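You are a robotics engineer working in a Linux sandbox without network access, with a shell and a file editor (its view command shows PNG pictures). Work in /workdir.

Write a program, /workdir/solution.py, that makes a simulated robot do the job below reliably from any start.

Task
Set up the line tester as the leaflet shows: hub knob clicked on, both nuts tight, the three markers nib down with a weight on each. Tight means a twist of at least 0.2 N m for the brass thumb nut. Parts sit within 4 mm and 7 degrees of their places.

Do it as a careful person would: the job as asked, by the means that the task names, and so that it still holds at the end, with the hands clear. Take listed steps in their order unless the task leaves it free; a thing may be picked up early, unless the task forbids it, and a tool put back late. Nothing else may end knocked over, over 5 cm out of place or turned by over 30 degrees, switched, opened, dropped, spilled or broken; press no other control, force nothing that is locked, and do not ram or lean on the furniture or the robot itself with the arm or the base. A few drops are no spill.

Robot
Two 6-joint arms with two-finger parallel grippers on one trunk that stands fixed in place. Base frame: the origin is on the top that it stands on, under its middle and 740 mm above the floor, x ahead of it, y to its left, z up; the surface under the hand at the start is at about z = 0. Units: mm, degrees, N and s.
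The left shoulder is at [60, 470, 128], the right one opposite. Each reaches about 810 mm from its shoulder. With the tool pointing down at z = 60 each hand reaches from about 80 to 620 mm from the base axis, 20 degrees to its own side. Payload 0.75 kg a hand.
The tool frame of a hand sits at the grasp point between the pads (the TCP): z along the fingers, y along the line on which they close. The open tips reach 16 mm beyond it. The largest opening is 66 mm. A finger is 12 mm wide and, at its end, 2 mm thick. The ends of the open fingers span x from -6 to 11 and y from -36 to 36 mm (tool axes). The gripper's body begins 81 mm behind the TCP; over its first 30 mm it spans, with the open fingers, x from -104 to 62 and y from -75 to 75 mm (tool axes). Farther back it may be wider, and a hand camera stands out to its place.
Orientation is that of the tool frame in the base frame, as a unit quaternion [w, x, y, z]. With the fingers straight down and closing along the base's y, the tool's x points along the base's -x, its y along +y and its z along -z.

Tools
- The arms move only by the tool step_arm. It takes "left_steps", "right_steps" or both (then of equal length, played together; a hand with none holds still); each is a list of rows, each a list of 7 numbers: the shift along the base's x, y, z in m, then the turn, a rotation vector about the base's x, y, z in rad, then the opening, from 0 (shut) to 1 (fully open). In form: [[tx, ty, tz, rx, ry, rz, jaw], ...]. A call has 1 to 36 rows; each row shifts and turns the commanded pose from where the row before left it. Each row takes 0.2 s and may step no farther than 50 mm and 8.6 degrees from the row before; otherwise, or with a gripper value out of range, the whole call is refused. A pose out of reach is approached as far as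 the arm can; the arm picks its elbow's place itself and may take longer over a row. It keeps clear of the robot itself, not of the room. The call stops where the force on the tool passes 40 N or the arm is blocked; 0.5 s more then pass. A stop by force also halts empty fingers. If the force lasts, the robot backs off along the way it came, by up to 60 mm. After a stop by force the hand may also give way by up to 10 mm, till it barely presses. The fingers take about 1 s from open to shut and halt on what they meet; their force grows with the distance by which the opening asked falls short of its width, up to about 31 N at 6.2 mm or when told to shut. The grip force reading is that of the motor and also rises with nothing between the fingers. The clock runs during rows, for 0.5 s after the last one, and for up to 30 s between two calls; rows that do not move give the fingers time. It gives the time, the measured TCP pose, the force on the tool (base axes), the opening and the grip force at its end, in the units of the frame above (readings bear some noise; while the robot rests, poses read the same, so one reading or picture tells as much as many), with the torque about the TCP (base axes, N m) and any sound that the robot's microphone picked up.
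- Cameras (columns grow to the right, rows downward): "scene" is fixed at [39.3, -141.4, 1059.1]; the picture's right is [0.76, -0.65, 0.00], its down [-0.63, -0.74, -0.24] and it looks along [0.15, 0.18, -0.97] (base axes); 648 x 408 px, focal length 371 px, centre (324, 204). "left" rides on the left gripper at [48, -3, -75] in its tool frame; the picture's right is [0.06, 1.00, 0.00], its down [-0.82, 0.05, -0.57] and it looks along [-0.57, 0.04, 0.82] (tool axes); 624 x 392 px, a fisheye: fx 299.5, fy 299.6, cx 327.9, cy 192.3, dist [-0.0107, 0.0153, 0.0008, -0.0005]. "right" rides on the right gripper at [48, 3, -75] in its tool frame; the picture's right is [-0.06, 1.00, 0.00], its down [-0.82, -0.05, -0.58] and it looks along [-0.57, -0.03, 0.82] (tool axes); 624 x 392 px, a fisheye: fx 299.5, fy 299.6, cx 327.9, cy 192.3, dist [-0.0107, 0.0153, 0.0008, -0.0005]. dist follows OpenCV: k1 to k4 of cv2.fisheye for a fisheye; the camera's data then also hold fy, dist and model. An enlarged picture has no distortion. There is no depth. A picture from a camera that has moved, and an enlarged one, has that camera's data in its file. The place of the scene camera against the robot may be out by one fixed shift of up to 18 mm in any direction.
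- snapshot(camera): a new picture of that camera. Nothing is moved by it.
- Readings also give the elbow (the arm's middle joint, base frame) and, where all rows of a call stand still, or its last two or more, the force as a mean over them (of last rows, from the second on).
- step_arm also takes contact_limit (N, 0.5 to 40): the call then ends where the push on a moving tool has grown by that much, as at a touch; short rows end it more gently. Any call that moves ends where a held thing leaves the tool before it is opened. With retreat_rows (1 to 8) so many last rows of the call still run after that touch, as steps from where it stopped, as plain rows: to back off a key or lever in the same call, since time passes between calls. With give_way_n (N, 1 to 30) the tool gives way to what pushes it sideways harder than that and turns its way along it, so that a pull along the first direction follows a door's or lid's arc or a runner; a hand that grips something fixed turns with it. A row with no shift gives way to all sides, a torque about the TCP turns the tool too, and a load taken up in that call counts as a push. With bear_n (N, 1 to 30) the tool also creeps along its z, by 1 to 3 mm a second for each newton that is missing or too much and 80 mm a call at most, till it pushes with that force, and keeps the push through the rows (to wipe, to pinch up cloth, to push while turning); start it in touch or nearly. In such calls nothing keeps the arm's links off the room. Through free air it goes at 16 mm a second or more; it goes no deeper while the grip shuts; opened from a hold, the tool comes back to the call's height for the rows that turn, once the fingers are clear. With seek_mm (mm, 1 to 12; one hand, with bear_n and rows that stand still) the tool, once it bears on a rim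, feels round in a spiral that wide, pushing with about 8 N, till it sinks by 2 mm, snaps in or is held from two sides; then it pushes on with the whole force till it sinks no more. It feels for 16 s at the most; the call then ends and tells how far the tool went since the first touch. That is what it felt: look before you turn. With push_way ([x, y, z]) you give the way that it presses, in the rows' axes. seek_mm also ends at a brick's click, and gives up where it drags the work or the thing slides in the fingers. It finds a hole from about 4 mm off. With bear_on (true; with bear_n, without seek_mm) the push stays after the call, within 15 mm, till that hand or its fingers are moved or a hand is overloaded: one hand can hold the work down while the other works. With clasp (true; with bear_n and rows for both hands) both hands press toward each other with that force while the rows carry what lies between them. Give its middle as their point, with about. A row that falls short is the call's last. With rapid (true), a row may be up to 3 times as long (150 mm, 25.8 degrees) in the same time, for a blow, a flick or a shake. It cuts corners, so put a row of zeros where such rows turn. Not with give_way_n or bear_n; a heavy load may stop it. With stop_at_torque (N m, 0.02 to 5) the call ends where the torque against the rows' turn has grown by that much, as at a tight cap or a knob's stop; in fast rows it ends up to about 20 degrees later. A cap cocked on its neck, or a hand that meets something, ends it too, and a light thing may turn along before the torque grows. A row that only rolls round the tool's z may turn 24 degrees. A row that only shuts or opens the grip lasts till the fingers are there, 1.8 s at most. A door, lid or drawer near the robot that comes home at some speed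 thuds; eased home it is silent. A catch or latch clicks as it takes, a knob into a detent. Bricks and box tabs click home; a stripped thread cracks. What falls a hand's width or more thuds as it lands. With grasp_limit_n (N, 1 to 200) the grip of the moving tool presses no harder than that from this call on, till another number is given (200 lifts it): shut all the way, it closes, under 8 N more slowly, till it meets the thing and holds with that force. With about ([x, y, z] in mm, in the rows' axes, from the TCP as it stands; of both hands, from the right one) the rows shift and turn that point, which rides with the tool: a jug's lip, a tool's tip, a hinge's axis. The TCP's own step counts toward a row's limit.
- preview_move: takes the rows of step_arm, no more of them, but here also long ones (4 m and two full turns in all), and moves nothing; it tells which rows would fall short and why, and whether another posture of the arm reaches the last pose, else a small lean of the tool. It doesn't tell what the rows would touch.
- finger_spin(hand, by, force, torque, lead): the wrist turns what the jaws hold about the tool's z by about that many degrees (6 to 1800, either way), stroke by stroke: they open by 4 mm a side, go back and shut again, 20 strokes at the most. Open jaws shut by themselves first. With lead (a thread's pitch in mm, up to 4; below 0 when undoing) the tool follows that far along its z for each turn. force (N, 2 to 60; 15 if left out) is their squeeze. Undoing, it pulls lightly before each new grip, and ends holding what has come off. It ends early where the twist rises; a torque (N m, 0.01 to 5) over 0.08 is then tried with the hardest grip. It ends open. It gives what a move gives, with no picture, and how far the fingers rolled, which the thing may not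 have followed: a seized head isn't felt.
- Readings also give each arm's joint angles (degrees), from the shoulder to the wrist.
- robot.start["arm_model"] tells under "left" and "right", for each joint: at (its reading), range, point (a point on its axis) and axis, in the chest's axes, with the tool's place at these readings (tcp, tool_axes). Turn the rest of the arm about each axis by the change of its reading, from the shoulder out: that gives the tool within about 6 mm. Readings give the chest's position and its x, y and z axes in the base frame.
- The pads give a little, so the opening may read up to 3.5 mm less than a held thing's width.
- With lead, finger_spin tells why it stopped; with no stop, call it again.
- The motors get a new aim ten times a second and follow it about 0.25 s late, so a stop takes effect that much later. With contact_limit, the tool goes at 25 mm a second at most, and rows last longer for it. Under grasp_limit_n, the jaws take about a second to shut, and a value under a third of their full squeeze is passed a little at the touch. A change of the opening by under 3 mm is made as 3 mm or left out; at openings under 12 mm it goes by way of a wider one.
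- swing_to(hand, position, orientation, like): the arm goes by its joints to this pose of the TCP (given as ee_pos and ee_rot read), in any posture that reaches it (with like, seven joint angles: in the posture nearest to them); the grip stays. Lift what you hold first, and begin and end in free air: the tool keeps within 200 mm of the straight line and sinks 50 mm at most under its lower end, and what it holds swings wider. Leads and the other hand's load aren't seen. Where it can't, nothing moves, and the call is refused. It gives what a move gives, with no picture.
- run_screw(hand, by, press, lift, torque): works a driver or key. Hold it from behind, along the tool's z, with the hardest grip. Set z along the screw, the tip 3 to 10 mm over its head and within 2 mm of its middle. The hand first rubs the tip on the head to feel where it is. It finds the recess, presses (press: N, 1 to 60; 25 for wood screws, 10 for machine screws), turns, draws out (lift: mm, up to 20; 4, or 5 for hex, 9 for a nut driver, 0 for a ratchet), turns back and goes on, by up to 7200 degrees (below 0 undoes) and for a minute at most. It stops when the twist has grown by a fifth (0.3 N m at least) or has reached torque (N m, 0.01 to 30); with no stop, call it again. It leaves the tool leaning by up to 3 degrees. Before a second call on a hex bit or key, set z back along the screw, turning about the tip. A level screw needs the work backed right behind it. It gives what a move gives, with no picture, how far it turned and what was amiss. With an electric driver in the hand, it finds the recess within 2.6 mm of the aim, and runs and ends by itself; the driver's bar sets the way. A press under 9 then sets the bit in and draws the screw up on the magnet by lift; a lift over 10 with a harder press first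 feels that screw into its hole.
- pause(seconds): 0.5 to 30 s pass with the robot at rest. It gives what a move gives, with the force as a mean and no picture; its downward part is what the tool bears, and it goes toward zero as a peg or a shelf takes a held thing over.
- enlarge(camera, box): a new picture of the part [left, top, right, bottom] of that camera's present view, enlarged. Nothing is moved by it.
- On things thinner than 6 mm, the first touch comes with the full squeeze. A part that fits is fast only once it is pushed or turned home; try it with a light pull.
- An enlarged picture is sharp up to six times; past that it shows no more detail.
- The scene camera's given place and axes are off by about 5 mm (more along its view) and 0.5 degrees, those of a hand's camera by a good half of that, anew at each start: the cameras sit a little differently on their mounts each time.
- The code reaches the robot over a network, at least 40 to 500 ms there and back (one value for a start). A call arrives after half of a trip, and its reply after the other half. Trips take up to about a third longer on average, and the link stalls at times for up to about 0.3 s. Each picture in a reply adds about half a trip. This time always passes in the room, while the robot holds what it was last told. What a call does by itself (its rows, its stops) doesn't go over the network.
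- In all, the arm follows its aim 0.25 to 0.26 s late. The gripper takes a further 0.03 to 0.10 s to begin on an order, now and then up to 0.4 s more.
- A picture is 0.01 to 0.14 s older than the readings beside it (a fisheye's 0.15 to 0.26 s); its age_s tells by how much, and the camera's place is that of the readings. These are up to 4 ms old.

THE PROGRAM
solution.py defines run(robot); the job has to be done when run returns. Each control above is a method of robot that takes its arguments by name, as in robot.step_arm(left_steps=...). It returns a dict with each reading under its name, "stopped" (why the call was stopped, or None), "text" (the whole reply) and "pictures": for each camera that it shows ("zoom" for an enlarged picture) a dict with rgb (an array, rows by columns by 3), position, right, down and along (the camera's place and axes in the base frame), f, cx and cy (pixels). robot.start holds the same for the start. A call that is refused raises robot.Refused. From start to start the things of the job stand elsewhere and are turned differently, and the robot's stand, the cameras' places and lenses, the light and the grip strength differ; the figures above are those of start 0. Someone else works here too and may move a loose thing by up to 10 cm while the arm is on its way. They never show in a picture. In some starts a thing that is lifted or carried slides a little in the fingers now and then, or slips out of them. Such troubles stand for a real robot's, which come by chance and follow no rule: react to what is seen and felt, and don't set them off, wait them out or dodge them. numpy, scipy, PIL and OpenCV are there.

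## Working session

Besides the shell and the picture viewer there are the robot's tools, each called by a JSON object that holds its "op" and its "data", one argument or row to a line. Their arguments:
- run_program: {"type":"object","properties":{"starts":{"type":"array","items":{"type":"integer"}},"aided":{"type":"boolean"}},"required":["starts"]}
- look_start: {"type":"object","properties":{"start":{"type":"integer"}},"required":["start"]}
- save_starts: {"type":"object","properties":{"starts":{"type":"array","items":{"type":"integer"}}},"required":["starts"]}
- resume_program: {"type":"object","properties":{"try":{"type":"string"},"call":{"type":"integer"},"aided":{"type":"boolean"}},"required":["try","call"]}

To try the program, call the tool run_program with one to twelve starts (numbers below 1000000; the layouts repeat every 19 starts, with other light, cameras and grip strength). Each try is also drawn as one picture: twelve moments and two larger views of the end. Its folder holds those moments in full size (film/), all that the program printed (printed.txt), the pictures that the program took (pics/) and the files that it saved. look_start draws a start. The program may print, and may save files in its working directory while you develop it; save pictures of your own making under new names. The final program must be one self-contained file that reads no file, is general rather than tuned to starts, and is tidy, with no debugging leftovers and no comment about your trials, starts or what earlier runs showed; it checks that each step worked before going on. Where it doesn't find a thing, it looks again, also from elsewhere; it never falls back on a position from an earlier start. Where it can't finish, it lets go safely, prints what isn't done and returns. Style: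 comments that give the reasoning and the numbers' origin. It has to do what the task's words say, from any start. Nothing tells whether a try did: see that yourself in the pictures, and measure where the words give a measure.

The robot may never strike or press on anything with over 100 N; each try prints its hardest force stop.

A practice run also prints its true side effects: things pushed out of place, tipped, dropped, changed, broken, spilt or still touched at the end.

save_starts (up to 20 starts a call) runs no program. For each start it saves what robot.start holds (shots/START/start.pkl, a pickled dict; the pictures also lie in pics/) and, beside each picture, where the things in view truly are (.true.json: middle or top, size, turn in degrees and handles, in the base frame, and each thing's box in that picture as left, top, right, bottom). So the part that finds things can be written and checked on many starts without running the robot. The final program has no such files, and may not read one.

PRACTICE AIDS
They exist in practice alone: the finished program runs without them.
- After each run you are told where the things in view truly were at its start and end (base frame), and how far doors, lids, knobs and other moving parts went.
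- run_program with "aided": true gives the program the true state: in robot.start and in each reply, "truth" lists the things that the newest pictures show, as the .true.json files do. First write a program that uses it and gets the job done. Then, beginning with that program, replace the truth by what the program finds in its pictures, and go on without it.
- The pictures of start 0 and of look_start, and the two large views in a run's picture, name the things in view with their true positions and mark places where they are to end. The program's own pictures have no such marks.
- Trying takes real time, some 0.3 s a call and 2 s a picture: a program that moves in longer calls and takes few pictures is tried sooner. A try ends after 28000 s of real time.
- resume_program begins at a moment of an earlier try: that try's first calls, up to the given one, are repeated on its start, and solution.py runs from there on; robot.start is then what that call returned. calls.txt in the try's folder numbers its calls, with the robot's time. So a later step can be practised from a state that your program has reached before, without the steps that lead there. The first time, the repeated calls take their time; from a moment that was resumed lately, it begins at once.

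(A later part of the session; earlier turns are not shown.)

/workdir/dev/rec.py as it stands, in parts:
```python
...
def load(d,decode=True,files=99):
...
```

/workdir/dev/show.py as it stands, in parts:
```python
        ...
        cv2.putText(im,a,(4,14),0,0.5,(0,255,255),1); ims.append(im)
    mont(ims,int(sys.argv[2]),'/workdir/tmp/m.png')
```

{"op": "run_program", "data": {
  "starts": [38,43,48,51]
}}

```text
start 38: the program ran to its end; ended at 2578 s after 1321 calls; force stops 1, the hardest at 43 N; side effects: none; picture: runs/028_start38/film.png
truly, at the start (base frame, mm): bearing ring middle [334.0, -381.0, 13.0], turned -11.0 degrees; black turntable middle [401.0, 240.0, 24.0], turned -90.0 degrees; round test card middle [409.0, -300.0, 40.0], turned -90.0 degrees; spacer sleeve middle [273.0, 135.0, 38.0], turned 64.0 degrees; spacer sleeve middle [396.0, -194.0, 38.0], turned -177.0 degrees; yellow bridge middle [209.0, -30.0, 25.0], turned -90.0 degrees; guide bush middle [265.0, -323.0, 23.0], turned 3.0 degrees; black sample marker middle [268.0, 245.0, 82.0], turned -90.0 degrees; steel weight middle [203.0, 284.0, 20.0], turned -105.0 degrees; guide bush middle [302.0, -216.0, 23.0], turned 174.0 degrees; blue sample marker middle [268.0, 186.0, 82.0], turned -90.0 degrees; steel weight middle [151.0, 343.0, 12.0], turned -88.0 degrees; guide bush middle [242.0, -267.0, 23.0], turned -123.0 degrees; red sample marker middle [268.0, 305.0, 82.0], turned -90.0 degrees; steel weight middle [260.0, 362.0, 13.0], turned 178.0 degrees; red hub knob middle [224.0, -372.0, 21.0], turned -117.0 degrees
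truly, at the end (base frame, mm): black turntable middle [358.0, -30.0, 44.0], turned 91.0 degrees; round test card middle [358.0, -30.0, 38.0], turned -83.0 degrees; spacer sleeve middle [358.0, 84.0, 50.0], turned -58.0 degrees; spacer sleeve middle [358.0, -144.0, 50.0], turned -133.0 degrees; yellow bridge middle [358.0, -29.0, 85.0], turned -90.0 degrees; guide bush middle [359.0, 45.0, 93.0], turned -133.0 degrees; black sample marker middle [359.0, 45.0, 108.0], turned 105.0 degrees; steel weight middle [357.0, 5.0, 173.0], turned 105.0 degrees; guide bush middle [358.0, 4.0, 93.0], turned -7.0 degrees; blue sample marker middle [358.0, 4.0, 108.0], turned 104.0 degrees; steel weight middle [45.0, 295.0, 11.0], turned -111.0 degrees; guide bush middle [358.0, -85.0, 93.0], turned -138.0 degrees; red sample marker middle [359.0, -85.0, 108.0], turned -177.0 degrees; steel weight middle [360.0, -85.0, 173.0], turned 53.0 degrees; red hub knob middle [358.0, -30.0, 51.0], turned 137.0 degrees; brass thumb nut middle [357.0, -144.0, 98.0], turned -84.0 degrees
A nut is tight: the wrist read 0.30 N m.
A nut is tight: the wrist read 0.31 N m.
Trouble: the weight is not squarely in the fingers.
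Trouble: the left arm stopped: stopped in row 10 (left hand): the force on the tool passed its limit at 43 N (the readings are from after the stop); the commanded pose is now the measured one.
Trouble: the left arm stopped: stopped in row 13 (left hand): the held thing left the tool; the commanded pose is now the measured one.
Trouble: no weight is to be seen.
Trouble: no weight is to be seen.
Trouble: no weight is to be seen.
Trouble: no weight is to be seen.
Giving up: 7 attempts have failed.
Not done: weight.

start 43: the program ran to its end; ended at 1716 s after 780 calls; force stops 0; side effects: none; picture: runs/028_start43/film.png
truly, at the start (base frame, mm): bearing ring middle [315.0, -200.0, 13.0], turned 172.0 degrees; black turntable middle [395.0, 296.0, 24.0], turned 90.0 degrees; round test card middle [409.0, -300.0, 40.0], turned -90.0 degrees; spacer sleeve middle [282.0, -300.0, 38.0], turned 73.0 degrees; spacer sleeve middle [416.0, -440.0, 10.0], turned -1.0 degrees; yellow bridge middle [209.0, -30.0, 25.0], turned -90.0 degrees; guide bush middle [214.0, -205.0, 23.0], turned -90.0 degrees; black sample marker middle [268.0, 245.0, 82.0], turned -90.0 degrees; steel weight middle [485.0, 136.0, 20.0], turned -100.0 degrees; guide bush middle [321.0, -254.0, 23.0], turned -161.0 degrees; blue sample marker middle [268.0, 186.0, 82.0], turned -90.0 degrees; steel weight middle [277.0, 369.0, 12.0], turned -3.0 degrees; guide bush middle [232.0, -262.0, 23.0], turned 26.0 degrees; red sample marker middle [268.0, 305.0, 82.0], turned -90.0 degrees; steel weight middle [194.0, 328.0, 20.0], turned 135.0 degrees; red hub knob middle [214.0, -375.0, 21.0], turned -90.0 degrees
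truly, at the end (base frame, mm): black turntable middle [358.0, -30.0, 44.0], turned -90.0 degrees; round test card middle [358.0, -30.0, 38.0], turned -131.0 degrees; spacer sleeve middle [358.0, -144.0, 50.0], turned 73.0 degrees; yellow bridge middle [358.0, -31.0, 85.0], turned -91.0 degrees; guide bush middle [358.0, 4.0, 93.0], turned 116.0 degrees; black sample marker middle [360.0, 43.0, 108.0], turned 56.0 degrees; steel weight middle [360.0, 4.0, 173.0], turned -110.0 degrees; guide bush middle [357.0, -86.0, 93.0], turned -147.0 degrees; blue sample marker middle [359.0, 4.0, 108.0], turned 72.0 degrees; steel weight middle [361.0, 42.0, 173.0], turned 153.0 degrees; guide bush middle [359.0, 44.0, 93.0], turned -138.0 degrees; red sample marker middle [357.0, -87.0, 108.0], turned -19.0 degrees; steel weight middle [357.0, -88.0, 173.0], turned -31.0 degrees; brass thumb nut middle [357.0, -144.0, 98.0], turned -85.0 degrees; brass thumb nut middle [359.0, 84.0, 98.0], turned -37.0 degrees; duster middle [346.0, -569.0, 19.0], its own corners [[262.0, -615.0, 3.0], [261.0, -514.0, 3.0], [446.0, -513.0, 3.0], [359.0, -688.0, 4.0]], 30% lying open
A nut is tight: the wrist read 0.32 N m.
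A nut is tight: the wrist read 0.32 N m.
The line tester is set up.

start 48: the program ran to its end; ended at 1695 s after 748 calls; force stops 0; side effects: none; picture: runs/028_start48/film.png
truly, at the start (base frame, mm): bearing ring middle [315.0, -414.0, 11.0], turned 74.0 degrees; black turntable middle [412.0, 326.0, 24.0], turned -180.0 degrees; round test card middle [409.0, -300.0, 40.0], turned -90.0 degrees; spacer sleeve middle [265.0, -393.0, 38.0], turned -71.0 degrees; spacer sleeve middle [218.0, -331.0, 38.0], turned 31.0 degrees; yellow bridge middle [209.0, -30.0, 25.0], turned -90.0 degrees; guide bush middle [109.0, -223.0, 14.0], turned 71.0 degrees; black sample marker middle [268.0, 245.0, 82.0], turned -90.0 degrees; steel weight middle [171.0, 358.0, 15.0], turned 109.0 degrees; guide bush middle [482.0, -209.0, 23.0], turned 172.0 degrees; blue sample marker middle [268.0, 185.0, 82.0], turned -90.0 degrees; steel weight middle [369.0, 147.0, 20.0], turned -38.0 degrees; guide bush middle [232.0, -278.0, 23.0], turned -113.0 degrees; red sample marker middle [268.0, 305.0, 82.0], turned -90.0 degrees; steel weight middle [483.0, 105.0, 20.0], turned 179.0 degrees; red hub knob middle [381.0, -393.0, 21.0], turned 142.0 degrees
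truly, at the end (base frame, mm): black turntable middle [359.0, -29.0, 44.0], turned -15.0 degrees; round test card middle [358.0, -29.0, 38.0], turned -131.0 degrees; spacer sleeve middle [358.0, 85.0, 50.0], turned 176.0 degrees; spacer sleeve middle [358.0, -143.0, 50.0], turned 31.0 degrees; yellow bridge middle [359.0, -29.0, 85.0], turned -90.0 degrees; guide bush middle [359.0, 45.0, 93.0], turned 155.0 degrees; black sample marker middle [359.0, 45.0, 108.0], turned 34.0 degrees; steel weight middle [359.0, 46.0, 173.0], turned -126.0 degrees; guide bush middle [359.0, 5.0, 93.0], turned 21.0 degrees; blue sample marker middle [360.0, 5.0, 108.0], turned 27.0 degrees; steel weight middle [361.0, 6.0, 173.0], turned 8.0 degrees; guide bush middle [359.0, -83.0, 93.0], turned -111.0 degrees; red sample marker middle [359.0, -83.0, 108.0], turned 0.0 degrees; steel weight middle [359.0, -82.0, 173.0], turned -150.0 degrees; red hub knob middle [359.0, -29.0, 51.0], turned 160.0 degrees; brass thumb nut middle [359.0, -143.0, 98.0], turned 77.0 degrees
A nut is tight: the wrist read 0.31 N m.
A nut is tight: the wrist read 0.30 N m.
The line tester is set up.

start 51: the program ran to its end; ended at 1960 s after 859 calls; force stops 0; side effects: none; picture: runs/028_start51/film.png
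truly, at the start (base frame, mm): bearing ring middle [420.0, -399.0, 13.0], turned 133.0 degrees; black turntable middle [398.0, 265.0, 24.0], turned -173.0 degrees; round test card middle [409.0, -300.0, 40.0], turned -90.0 degrees; spacer sleeve middle [280.0, -423.0, 29.0], turned 79.0 degrees; spacer sleeve middle [291.0, -197.0, 38.0], turned 92.0 degrees; yellow bridge middle [209.0, -30.0, 25.0], turned -90.0 degrees; guide bush middle [211.0, -405.0, 23.0], turned -178.0 degrees; black sample marker middle [268.0, 245.0, 82.0], turned -90.0 degrees; steel weight middle [211.0, 305.0, 20.0], turned -90.0 degrees; guide bush middle [203.0, -202.0, 23.0], turned 61.0 degrees; blue sample marker middle [268.0, 186.0, 82.0], turned -90.0 degrees; steel weight middle [211.0, 245.0, 20.0], turned -90.0 degrees; guide bush middle [324.0, -367.0, 23.0], turned -25.0 degrees; red sample marker middle [268.0, 305.0, 82.0], turned -90.0 degrees; steel weight middle [211.0, 185.0, 20.0], turned -90.0 degrees; red hub knob middle [261.0, -338.0, 21.0], turned 21.0 degrees
truly, at the end (base frame, mm): black turntable middle [359.0, -29.0, 44.0], turned -52.0 degrees; round test card middle [359.0, -30.0, 38.0], turned -82.0 degrees; spacer sleeve middle [359.0, 85.0, 50.0], turned -22.0 degrees; spacer sleeve middle [359.0, -143.0, 50.0], turned 92.0 degrees; yellow bridge middle [359.0, -29.0, 85.0], turned -90.0 degrees; guide bush middle [359.0, 45.0, 93.0], turned 61.0 degrees; black sample marker middle [358.0, 45.0, 108.0], turned 45.0 degrees; steel weight middle [356.0, 46.0, 173.0], turned 149.0 degrees; guide bush middle [360.0, 5.0, 93.0], turned -64.0 degrees; blue sample marker middle [360.0, 4.0, 108.0], turned 48.0 degrees; steel weight middle [357.0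, -82.0, 173.0], turned 165.0 degrees; guide bush middle [359.0, -83.0, 93.0], turned -22.0 degrees; red sample marker middle [358.0, -83.0, 108.0], turned -2.0 degrees; steel weight middle [362.0, 4.0, 173.0], turned 137.0 degrees; red hub knob middle [359.0, -29.0, 51.0], turned 42.0 degrees; brass thumb nut middle [359.0, -143.0, 98.0], turned 66.0 degrees
A nut is tight: the wrist read 0.32 N m.
A nut is tight: the wrist read 0.33 N m.
Trouble: the bush is not where it was.
The line tester is set up.
```

```bash
cd /workdir; ls runs/028_start38 runs/028_start38/film; ls runs/028_start38/pics | wc -l; ls runs/028_start38/pics | tail -5; cat runs/028_start38/printed.txt | cut -c1-200; head -5 runs/028_start38/calls.txt | cut -c1-300; grep -n -i -E "stop" runs/028_start38/calls.txt | grep -v torque | cut -c1-300 | head
```

```text
runs/028_start38:
calls.txt
film
film.png
pics
printed.txt
solution.py

runs/028_start38/film:
00_0s.png
01_65s.png
02_119s.png
03_304s.png
04_472s.png
05_730s.png
06_1014s.png
07_1256s.png
08_1552s.png
09_1917s.png
10_2358s.png
11_2578s.png
1324
995_zoom.png
998_zoom.json
998_zoom.png
999_zoom.json
999_zoom.png
A nut is tight: the wrist read 0.30 N m.
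A nut is tight: the wrist read 0.31 N m.
Trouble: the weight is not squarely in the fingers.
Trouble: the left arm stopped: stopped in row 10 (left hand): the force on the tool passed its limit at 43 N (the readings are from after the stop); the commanded pose is now the measured one.
Trouble: the left arm stopped: stopped in row 13 (left hand): the held thing left the tool; the commanded pose is now the measured one.
Trouble: no weight is to be seen.
Trouble: no weight is to be seen.
Trouble: no weight is to be seen.
Trouble: no weight is to be seen.
Giving up: 7 attempts have failed.
Not done: weight.
1 0.8 s swing_to
2 5.4 s step_arm
3 6.2 s swing_to
4 8.8 s step_arm
5 8.9 s snapshot
```

View /workdir/runs/028_start38/film.png

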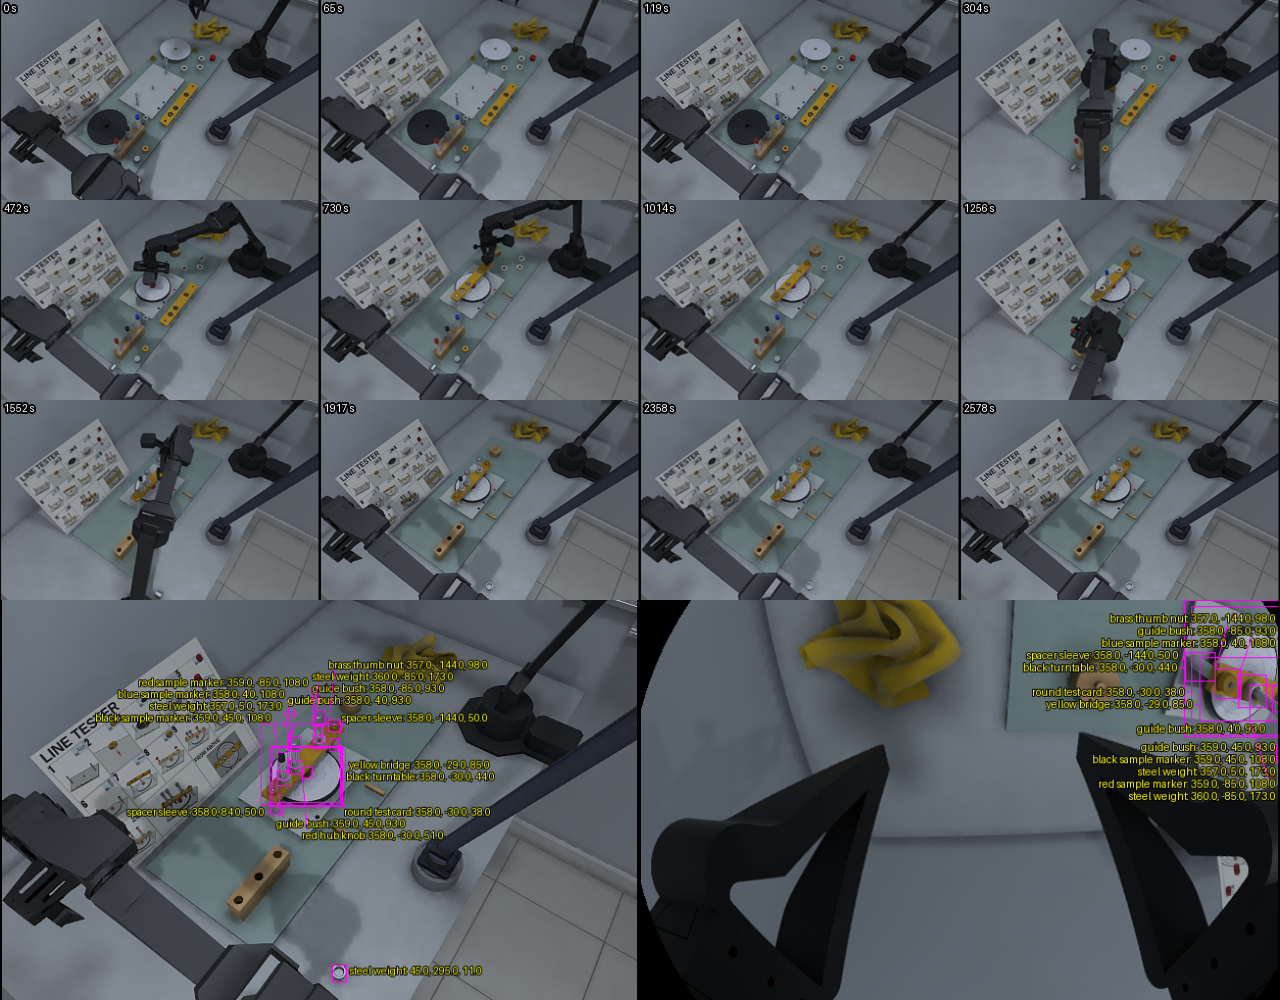

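```bash
cd /workdir && awk '$2>1540 && $2<2150' runs/028_start38/calls.txt | awk '{printf "%s:%d%s ",$1,$2,substr($4,1,2)}' | fold -w 220; echo; ls runs/028_start38/pics | sort -n | tail -3; cat runs/028_start38/pics/998_zoom.json
```

```text
737:1541st 738:1541en 739:1541en 740:1541en 741:1541en 742:1546st 743:1546en 744:1546en 745:1546en 746:1546en 747:1551st 748:1551en 749:1551en 750:1552en 751:1552en 752:1558st 753:1558en 754:1558en 755:1558en 756:1559en 
757:1563st 758:1564en 759:1564en 760:1564en 761:1564en 762:1569st 763:1569en 764:1570en 765:1570en 766:1570en 767:1576st 768:1576sn 769:1576en 770:1576en 771:1576en 772:1576en 773:1593st 774:1595st 775:1595en 776:1596en 
777:1603st 778:1604st 779:1605en 780:1605en 781:1609st 782:1609en 783:1609en 784:1627st 785:1627en 786:1627en 787:1630st 788:1632st 789:1635st 790:1637st 791:1639st 792:1642st 793:1644st 794:1645sw 795:1653st 796:1654st 
797:1654en 798:1660st 799:1660en 800:1661en 801:1661en 802:1661en 803:1664st 804:1664en 805:1664en 806:1665en 807:1665en 808:1667st 809:1667en 810:1667en 811:1667en 812:1668en 813:1672st 814:1672en 815:1672en 816:1672en 
817:1673en 818:1679st 819:1679en 820:1679en 821:1679en 822:1679en 823:1687st 824:1689st 825:1689en 826:1689en 827:1689en 828:1689en 829:1696st 830:1696en 831:1696en 832:1696en 833:1697en 834:1704st 835:1711st 836:1711en 
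837:1711en 838:1711en 839:1711en 840:1715st 841:1716en 842:1716en 843:1716en 844:1716en 845:1721st 846:1721en 847:1721en 848:1721en 849:1721en 850:1725st 851:1725en 852:1725en 853:1725en 854:1725en 855:1728st 856:1728en 
857:1729en 858:1729en 859:1729en 860:1737st 861:1738st 862:1739en 863:1739en 864:1739en 865:1739en 866:1744st 867:1744en 868:1745en 869:1745en 870:1745en 871:1750st 872:1750sn 873:1750en 874:1750en 875:1751en 876:1751en 
877:1767st 878:1769st 879:1770en 880:1770en 881:1778st 882:1779st 883:1779en 884:1779en 885:1783st 886:1783en 887:1783en 888:1801st 889:1802en 890:1802en 891:1804st 892:1806st 893:1807st 894:1810st 895:1810en 896:1815st 
897:1816st 898:1818st 899:1819sw 900:1827st 901:1827en 902:1833st 903:1833en 904:1833en 905:1834en 906:1834en 907:1837st 908:1838en 909:1838en 910:1838en 911:1838en 912:1843st 913:1843en 914:1843en 915:1843en 916:1843en 
917:1849st 918:1849en 919:1849en 920:1849en 921:1849en 922:1854st 923:1854en 924:1854en 925:1854en 926:1854en 927:1859st 928:1859en 929:1859en 930:1859en 931:1860en 932:1867st 933:1867en 934:1867en 935:1867en 936:1867en 
937:1872st 938:1879st 939:1879en 940:1879en 941:1879en 942:1879en 943:1882st 944:1883en 945:1883en 946:1883en 947:1883en 948:1887st 949:1887en 950:1887en 951:1887en 952:1888en 953:1892st 954:1892en 955:1893en 956:1893en 
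957:1893en 958:1896st 959:1896en 960:1896en 961:1896en 962:1896en 963:1902st 964:1902en 965:1902en 966:1902en 967:1902en 968:1910st 969:1910en 970:1910en 971:1910en 972:1910en 973:1917st 974:1917sn 975:1917en 976:1917en 
977:1917en 978:1917en 979:1942st 980:1942en 981:1942en 982:1950st 983:1952st 984:1952en 985:1952en 986:1958st 987:1958en 988:1958en 989:1969st 990:1977st 991:1977en 992:1983st 993:1983en 994:1983en 995:1989st 996:1989en 
997:1989en 998:1996st 999:1996en 1000:1996en 1001:2004st 1002:2011st 1003:2011en 1004:2011en 1005:2011en 1006:2011en 1007:2016st 1008:2016en 1009:2016en 1010:2016en 1011:2016en 1012:2021st 1013:2021en 1014:2021en 1015:20
21en 1016:2022en 1017:2029st 1018:2029en 1019:2029en 1020:2029en 1021:2029en 1022:2035st 1023:2035en 1024:2035en 1025:2035en 1026:2035en 1027:2041st 1028:2041en 1029:2041en 1030:2041en 1031:2041en 1032:2049st 1033:2051st
 1034:2051en 1035:2051en 1036:2051en 1037:2051en 1038:2059st 1039:2060st 1040:2067st 1041:2067en 1042:2068en 1043:2068en 1044:2068en 1045:2073st 1046:2073en 1047:2073en 1048:2073en 1049:2073en 1050:2078st 1051:2078en 105
2:2078en 1053:2078en 1054:2078en 1055:2083st 1056:2083en 1057:2083en 1058:2083en 1059:2084en 1060:2091st 1061:2092st 1062:2092en 1063:2092en 1064:2093en 1065:2093en 1066:2100st 1067:2100en 1068:2100en 1069:2100en 1070:21
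01en 1071:2108st 1072:2112st 1073:2112en 1074:2112en 1075:2112en 1076:2112en 1077:2120st 1078:2120sn 1079:2121en 1080:2121en 1081:2121en 1082:2121en 
1383_zoom.png
1384_zoom.json
1384_zoom.png
{"position": [210.2, 133.3, 324.6], "right": [0.9169, 0.399, 0.0145], "down": [0.3311, -0.7802, 0.5307], "along": [0.2231, -0.4818, -0.8474], "f": 325.3, "cx": 311.7, "cy": 431.2, "age_s": 0.185}
```

```bash
cd /workdir && awk '$2>1400 && $2<1545' runs/028_start38/calls.txt | awk '{printf "%s:%d%s ",$1,$2,substr($4,1,2)}' | fold -w 220; echo; cat > dev/pics.py <<'E'
"""pics.py RUN cols scale calls...: montage of the pictures taken at these calls of a plain run"""
import sys,glob,os,cv2,numpy as np,json
d='/workdir/runs/'+sys.argv[1]; cols=int(sys.argv[2]); sc=float(sys.argv[3])
calls=[int(l.split()[0]) for l in open(d+'/calls.txt') if l.split()[3] in('enlarge','snapshot')]
fs=sorted(glob.glob(d+'/pics/*.png'),key=lambda f:int(os.path.basename(f).split('_')[0])); fs=[f for f in fs if int(os.path.basename(f).split('_')[0])>0]
print(len(calls),len(fs)); m=dict(zip(calls,fs)); ims=[]
for c in map(int,sys.argv[4:]):
    im=cv2.imread(m[c]); im=np.clip(255*(im/np.percentile(im,99.5))**.7,0,255).astype(np.uint8); o=np.zeros((624,648,3),np.uint8); o[:im.shape[0],:im.shape[1]]=im[:624,:648]
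    o=cv2.resize(o,None,fx=sc,fy=sc,interpolation=cv2.INTER_AREA); cv2.putText(o,str(c),(4,16),0,.6,(0,255,255),1); ims.append(o); j=json.load(open(m[c][:-3]+'json')); print(c,os.path.basename(m[c]),j['position'],j['along'])
while len(ims)%cols: ims.append(0*ims[0])
cv2.imwrite('/workdir/tmp/m.png',np.vstack([np.hstack(ims[k:k+cols]) for k in range(0,len(ims),cols)]))
E
python3 dev/pics.py 028_start38 4 0.5 785 786 797 887 889 890 895 901
```

```text
662:1403st 663:1403en 664:1403en 665:1406st 666:1408st 667:1410st 668:1413st 669:1414st 670:1416st 671:1416en 672:1425st 673:1429st 674:1429en 675:1429en 676:1430en 677:1432st 678:1435st 679:1436st 680:1437st 681:1439st 
682:1441st 683:1441en 684:1460st 685:1465st 686:1465en 687:1465en 688:1467st 689:1470st 690:1472st 691:1473st 692:1474st 693:1477st 694:1484st 695:1484en 696:1490st 697:1491en 698:1491en 699:1491en 700:1491en 701:1495st 
702:1495en 703:1495en 704:1495en 705:1495en 706:1500st 707:1500en 708:1500en 709:1500en 710:1500en 711:1505st 712:1505en 713:1505en 714:1505en 715:1505en 716:1509st 717:1509en 718:1510en 719:1510en 720:1510en 721:1517st 
722:1517en 723:1517en 724:1518en 725:1518en 726:1522st 727:1522en 728:1522en 729:1522en 730:1523en 731:1529st 732:1536st 733:1536en 734:1536en 735:1536en 736:1537en 737:1541st 738:1541en 739:1541en 740:1541en 741:1541en 
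659 659
785 841_zoom.png [56.4, 364.4, 146.6] [0.0738, -0.3326, -0.9401]
786 842_zoom.png [56.4, 364.4, 146.6] [0.0738, -0.3326, -0.9401]
797 853_zoom.png [-77.5, 516.3, 932.7] [0.335, -0.4787, -0.8116]
887 945_zoom.png [87.7, 372.2, 208.8] [-0.3204, -0.4394, -0.8392]
889 947_zoom.png [56.7, 337.9, 148.3] [0.0488, -0.0737, -0.996]
890 948_zoom.png [56.7, 337.9, 148.3] [0.0488, -0.0737, -0.996]
895 953_zoom.png [57.0, 338.7, 143.3] [0.0501, -0.084, -0.9952]
901 959_zoom.png [-77.5, 516.3, 932.7] [0.335, -0.4787, -0.8116]
```

View /workdir/tmp/m.png

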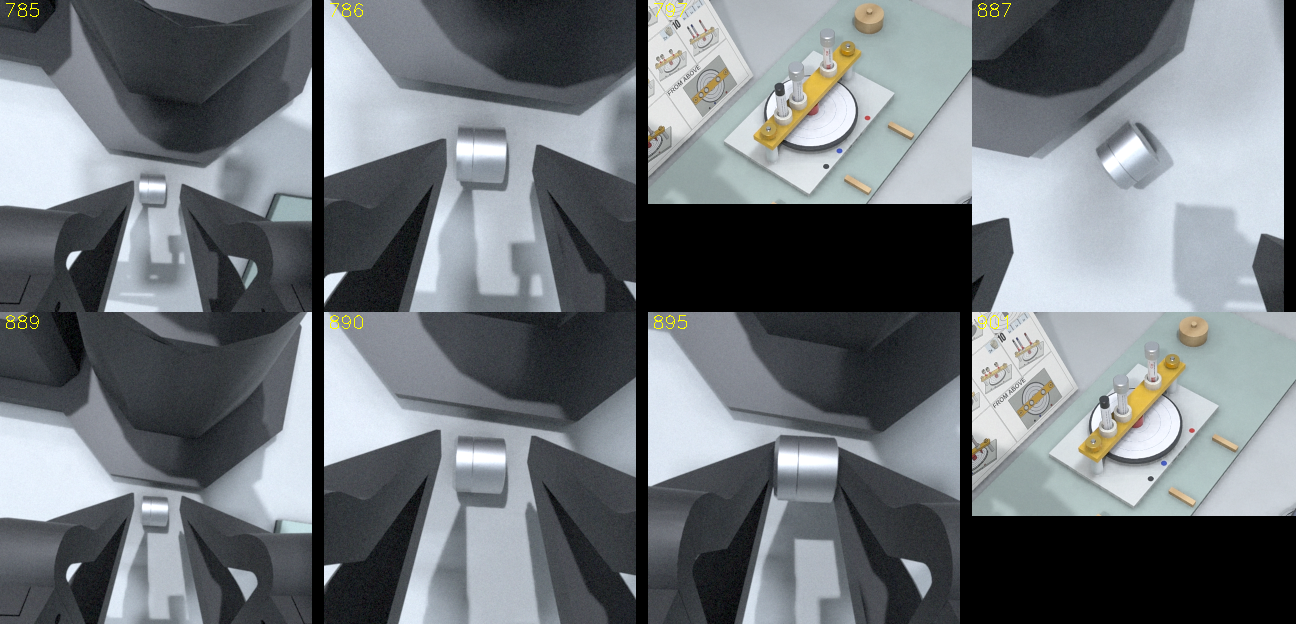

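```bash
cd /workdir && python3 dev/pics.py 028_start38 3 0.68 686 687 768 776 783 974; python3 - <<'E'
import json,glob
print([ (t['name'],t.get('centre') or t.get('middle'),t.get('tilt'),t.get('yaw'),t.get('size')) for t in (lambda j: j if isinstance(j,list) else j.get('things') or j)(json.load(open(glob.glob('/workdir/shots/0/pics/*scene.true.json')[0]))) if 'weight' in t['name']])
E
```

```text
659 659
686 740_zoom.png [106.5, 318.6, 132.1] [0.5913, 0.2574, -0.7643]
687 741_zoom.png [106.5, 318.6, 132.1] [0.5913, 0.2574, -0.7643]
768 824_scene.png [-77.5, 516.3, 932.7] [0.335, -0.4787, -0.8116]
776 832_zoom.png [179.0, 303.9, 171.2] [-0.826, 0.255, -0.5027]
783 839_zoom.png [88.3, 373.0, 209.2] [-0.3217, -0.4381, -0.8394]
974 1033_scene.png [-77.5, 516.3, 932.7] [0.335, -0.4787, -0.8116]
[('steel weight', [203.0, 284.0, 20.0], 0, -105.0, [25.0, 25.0, 22.0]), ('steel weight', [151.0, 343.0, 12.0], 90, -88.0, [25.0, 25.0, 22.0]), ('steel weight', [260.0, 362.0, 13.0], 90, 178.0, [25.0, 25.0, 22.0])]
```

View /workdir/tmp/m.png

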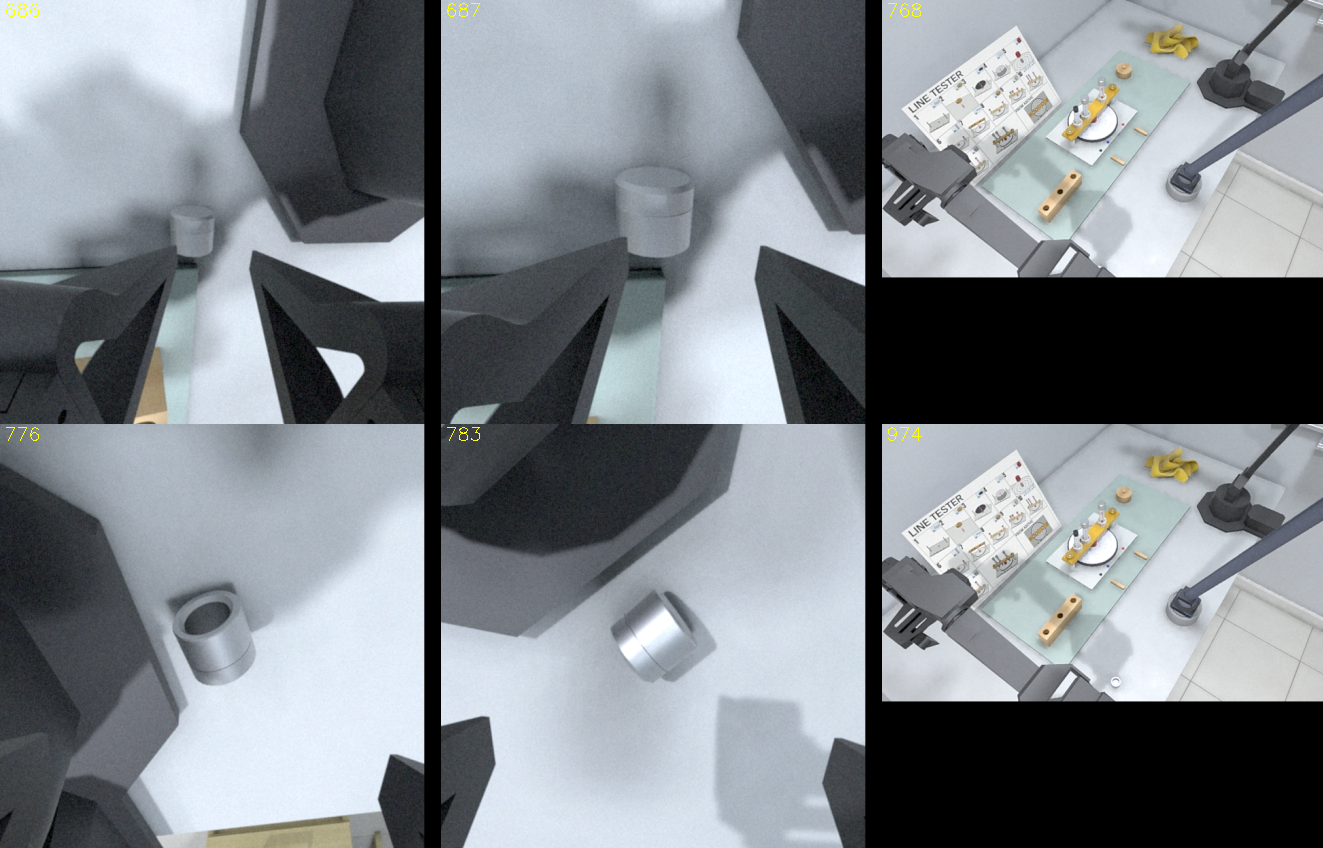

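```bash
cd /workdir && cat src/48_search.py; cat dev/resume.py
```

```text
# ---------------------------------------------------------------------------
# Finding parts: every kind is tried in every stance on every 3 mm of the bench, in all pictures
# at once; the best places are then fitted.
# ---------------------------------------------------------------------------

CELL = 3


@functools.lru_cache(None)
def outlines(kind):
    """48 edge points and tangents all round a part, seen from 0, 10, ... 180 degrees off its axis."""
    table = np.zeros((19, 2, 48, 3))
    for k in range(19):
        axes = ry(k * 10 * DEG * (kind is not BRIDGE))
        points, tangents = kind.edges(kind.middle + 500 * axes[:, 2], 0.003)
        down, right, _ = ((points - kind.middle) @ axes).T
        order = np.argsort(np.arctan2(down + right, down - right))
        boldness = np.cumsum(np.linalg.norm(tangents[order], axis=1))
        pick = order[np.searchsorted(boldness, (np.arange(48) + 0.5) / 48 * boldness[-1])]
        table[k] = points[pick] - kind.middle, tangents[pick]
    return table


def resting(kind, tilt, heading, point=(0, 0, 0)):
    """The pose of a part that rests with its middle over a point of a level surface."""
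    T = pose(axes=rz(heading) @ ry(tilt)) @ pose(-kind.middle)
    return pose(point - apply(T, kind.corners)[:, 2].min() * Z) @ T


def stance_scores(view, parts, cells, shown):
    """How well each of the parts, moved from the origin to each cell, fits the picture's edges."""
    scale = view.f / np.median((cells[shown] - view.eye) @ view.T[:3, 2])
    maps = edge_maps(view, max(2, 0.8 * CELL * scale))
    # Print and folds have edges everywhere, so only what stands out from its surroundings counts.
    maps -= cv2.GaussianBlur(maps.mean(0), (0, 0), 8 * scale)
    maps = np.pad(maps * 100, ((0, 0), (250, 250), (250, 250))).astype(np.int8)
    strides = np.array([1, maps.shape[2]])
    own, centres = np.array([part.T[:3, :3].T for part in parts]), np.array([part.centre for part in parts])
    tables = np.array([outlines(part.kind) for part in parts])
    turned = np.array([part.kind is not BRIDGE for part in parts])[:, None, None]
    scores = np.zeros((*shown.shape, len(parts)), np.float32)
    for i, j in itertools.product(range(0, shown.shape[0], 12), range(0, shown.shape[1], 12)):
        tile = np.s_[i:i + 12, j:j + 12]  # within these 36 mm a part looks the same
        spots = cells[tile][shown[tile]]
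        if len(spots):
            middle = spots.mean(0)
            sight = unit(view.eye - middle - centres)
            across = unit(np.cross(own[:, 2], sight))
            axes = np.where(turned, np.stack([np.cross(across, own[:, 2]), across, own[:, 2]], 1), own)
            off_axis = np.round(np.arccos((sight * own[:, 2]).sum(1)) / (10 * DEG)).astype(int)
            edges = tables[np.arange(len(parts)), off_axis] @ axes[:, None]
            pixels, normals = view.normals(edges[:, 0] + centres[:, None] + middle, edges[:, 1])
            offsets = np.round(pixels - view.project(middle + centres)[:, None]).astype(int) @ strides
            offsets += direction(normals) * maps[0].size
            starts = (np.round(view.project(spots[:, None] + centres)).astype(int) + 250) @ strides
            sides = maps.take(offsets.T[:, None] + starts, mode='clip').reshape(4, 12, *starts.shape).sum(1, np.int16)
            # The roots favour a part that shows on all four sides over one long edge that fits well.
            scores[tile][shown[tile]] = np.sqrt(np.maximum(sides, 0)).mean(0) ** 2 / 1200
    return scores


def likely_parts(views, parts, cells, shown, apart):
    """The best few places for each kind and tilt among parts, each with the views that show it."""
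    scores = sum(stance_scores(view, parts, cells, mask) for view, mask in zip(views, shown) if mask.any())
    scores /= np.sum(shown, axis=0)[..., None] + 0.5
    groups = [(part.kind, round(part.T[2, 2], 2)) for part in parts]
    for group in dict.fromkeys(groups):
        index = np.flatnonzero([each == group for each in groups])
        best = scores[..., index].max(2)
        peaks = np.argwhere((best == ndimage.maximum_filter(best, 2 * apart // CELL + 1)) & (best > 0.1))
        left = 1 + 3 * group[0].count
        for i, j in sorted(peaks, key=lambda peak: -best[tuple(peak)])[:60]:
            seen_in = [view for view, mask in zip(views, shown) if mask[i, j]]
            part = parts[index[scores[i, j, index].argmax()]]
            part = part.at(pose(cells[i, j]) @ part.T)
            if has_colour(part, seen_in):
                yield part, seen_in
                left -= 1
            if not left:
                break


def end_for_end(part):
    return part.at(part.T @ twist(np.r_[0, 0, 0, np.pi * (Z if part.kind is BRIDGE else X)], part.middle))


def look_alikes(part):
    """The turns of a part that have much the same outline: a lying weight's is nearly a square."""
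    count = 1 if abs(part.T[2, 2]) > 0.3 and part.kind is not BRIDGE else 4 if part.kind in (WEIGHT, KNOB, BUSH) else 2
    return [part.at(twist(np.r_[0, 0, 0, 2 * np.pi * k / count * Z], part.centre) @ part.T) for k in range(count)]


def has_colour(part, views):
    corners = part.solids[0].hulls[0]
    points = apply(part.T, 0.7 * corners + 0.3 * corners.mean(0))
    votes = [view.colour(points[shown]) for view in views if (shown := view.shows(points)).mean() > 0.45]
    if part.kind in MARKERS.values():  # glare can turn any cap grey, but nothing turns the black one red or blue
        votes = [vote for vote in votes if vote in ('red', 'blue')] or votes
    return bool(votes) and 2 * votes.count(part.colour) >= len(votes)


def fit_part(part, views, others, moves, blur, slack=0.4):
    """Moves a part onto its edges in the pictures. Its outline changes as it turns, hence twice."""
    for width in (blur, min(blur, 5 * slack)):
        sights = [(view, *visible_edges(view, [part], others, spacing=5, margin=0.7)) for view in views]
        fit = Fit(sights, moves, part.centre, width, slack * (len(views) > 1))
        part.T = fit.motion @ part.T
    return fit


def refit(part, view, others, moves):
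    """Fits a part in one close-up: from where it is believed to be, else from the best of many starts."""
    believed, about = part.T, part.centre
    points, tangents = visible_edges(view, [part], others, spacing=12)
    fits = [(0, fit_part(part, [view], others, moves, 3), part.T)]
    if fits[0][1].share < 0.8 and len(points):
        # Half of the starts only shift the part, since that is the likelier error.
        amounts = np.random.default_rng(0).normal(size=(3000, len(moves)))
        amounts[::2, 3:] = 0
        motions, surprise = amounts @ moves, 0.004 * (amounts ** 2).sum(1)
        moved = points + motions[:, None, :3] + np.cross(motions[:, None, 3:], points - about)
        scores = edge_scores(view, edge_maps(view, 4), view.project(moved), view.normals(points, tangents)[1])
        for k in np.argsort(surprise - np.average(scores, 1, np.linalg.norm(tangents, axis=1)))[:4]:
            part.T = twist(motions[k], about) @ believed
            fits.append((0.02 + surprise[k], fit_part(part, [view], others, moves, 3), part.T))
    _, fit, part.T = max(fits, key=lambda entry: entry[1].share - entry[0])
    return fit


def leeway(part, mm):
    """How a resting part may differ from where it is believed to be."""
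    axis = part.T[:3, 2]
    if abs(axis[2]) < 0.05:
        turns = [8 * Z, 0.5 * np.cross(axis, Z)]
    elif abs(axis[2]) < 0.997:
        turns = [*(7 * part.T[:3, :2].T)]
    else:
        turns = [*(part.T[:3, :2].T * (1.5 if part.kind in MARKERS.values() else 0.2))]
    return freedom([mm * X, mm * Y, 1.3 * Z], np.array(turns + [2 * Z] * (part.kind is BRIDGE)) * DEG)

import sys; sys.path.insert(0,'/workdir/dev')
import instr, lib
def run(robot):
    rb=instr.install(robot); job=instr.restore('/workdir/runs/CK.pkl')
    for h in job.bench.hands: h.read(robot.start)
    lib.Job.__init__=lambda s,r: s.__dict__.update(job.__dict__); lib.Job.begin=lambda s: None; lib.run(rb)
```

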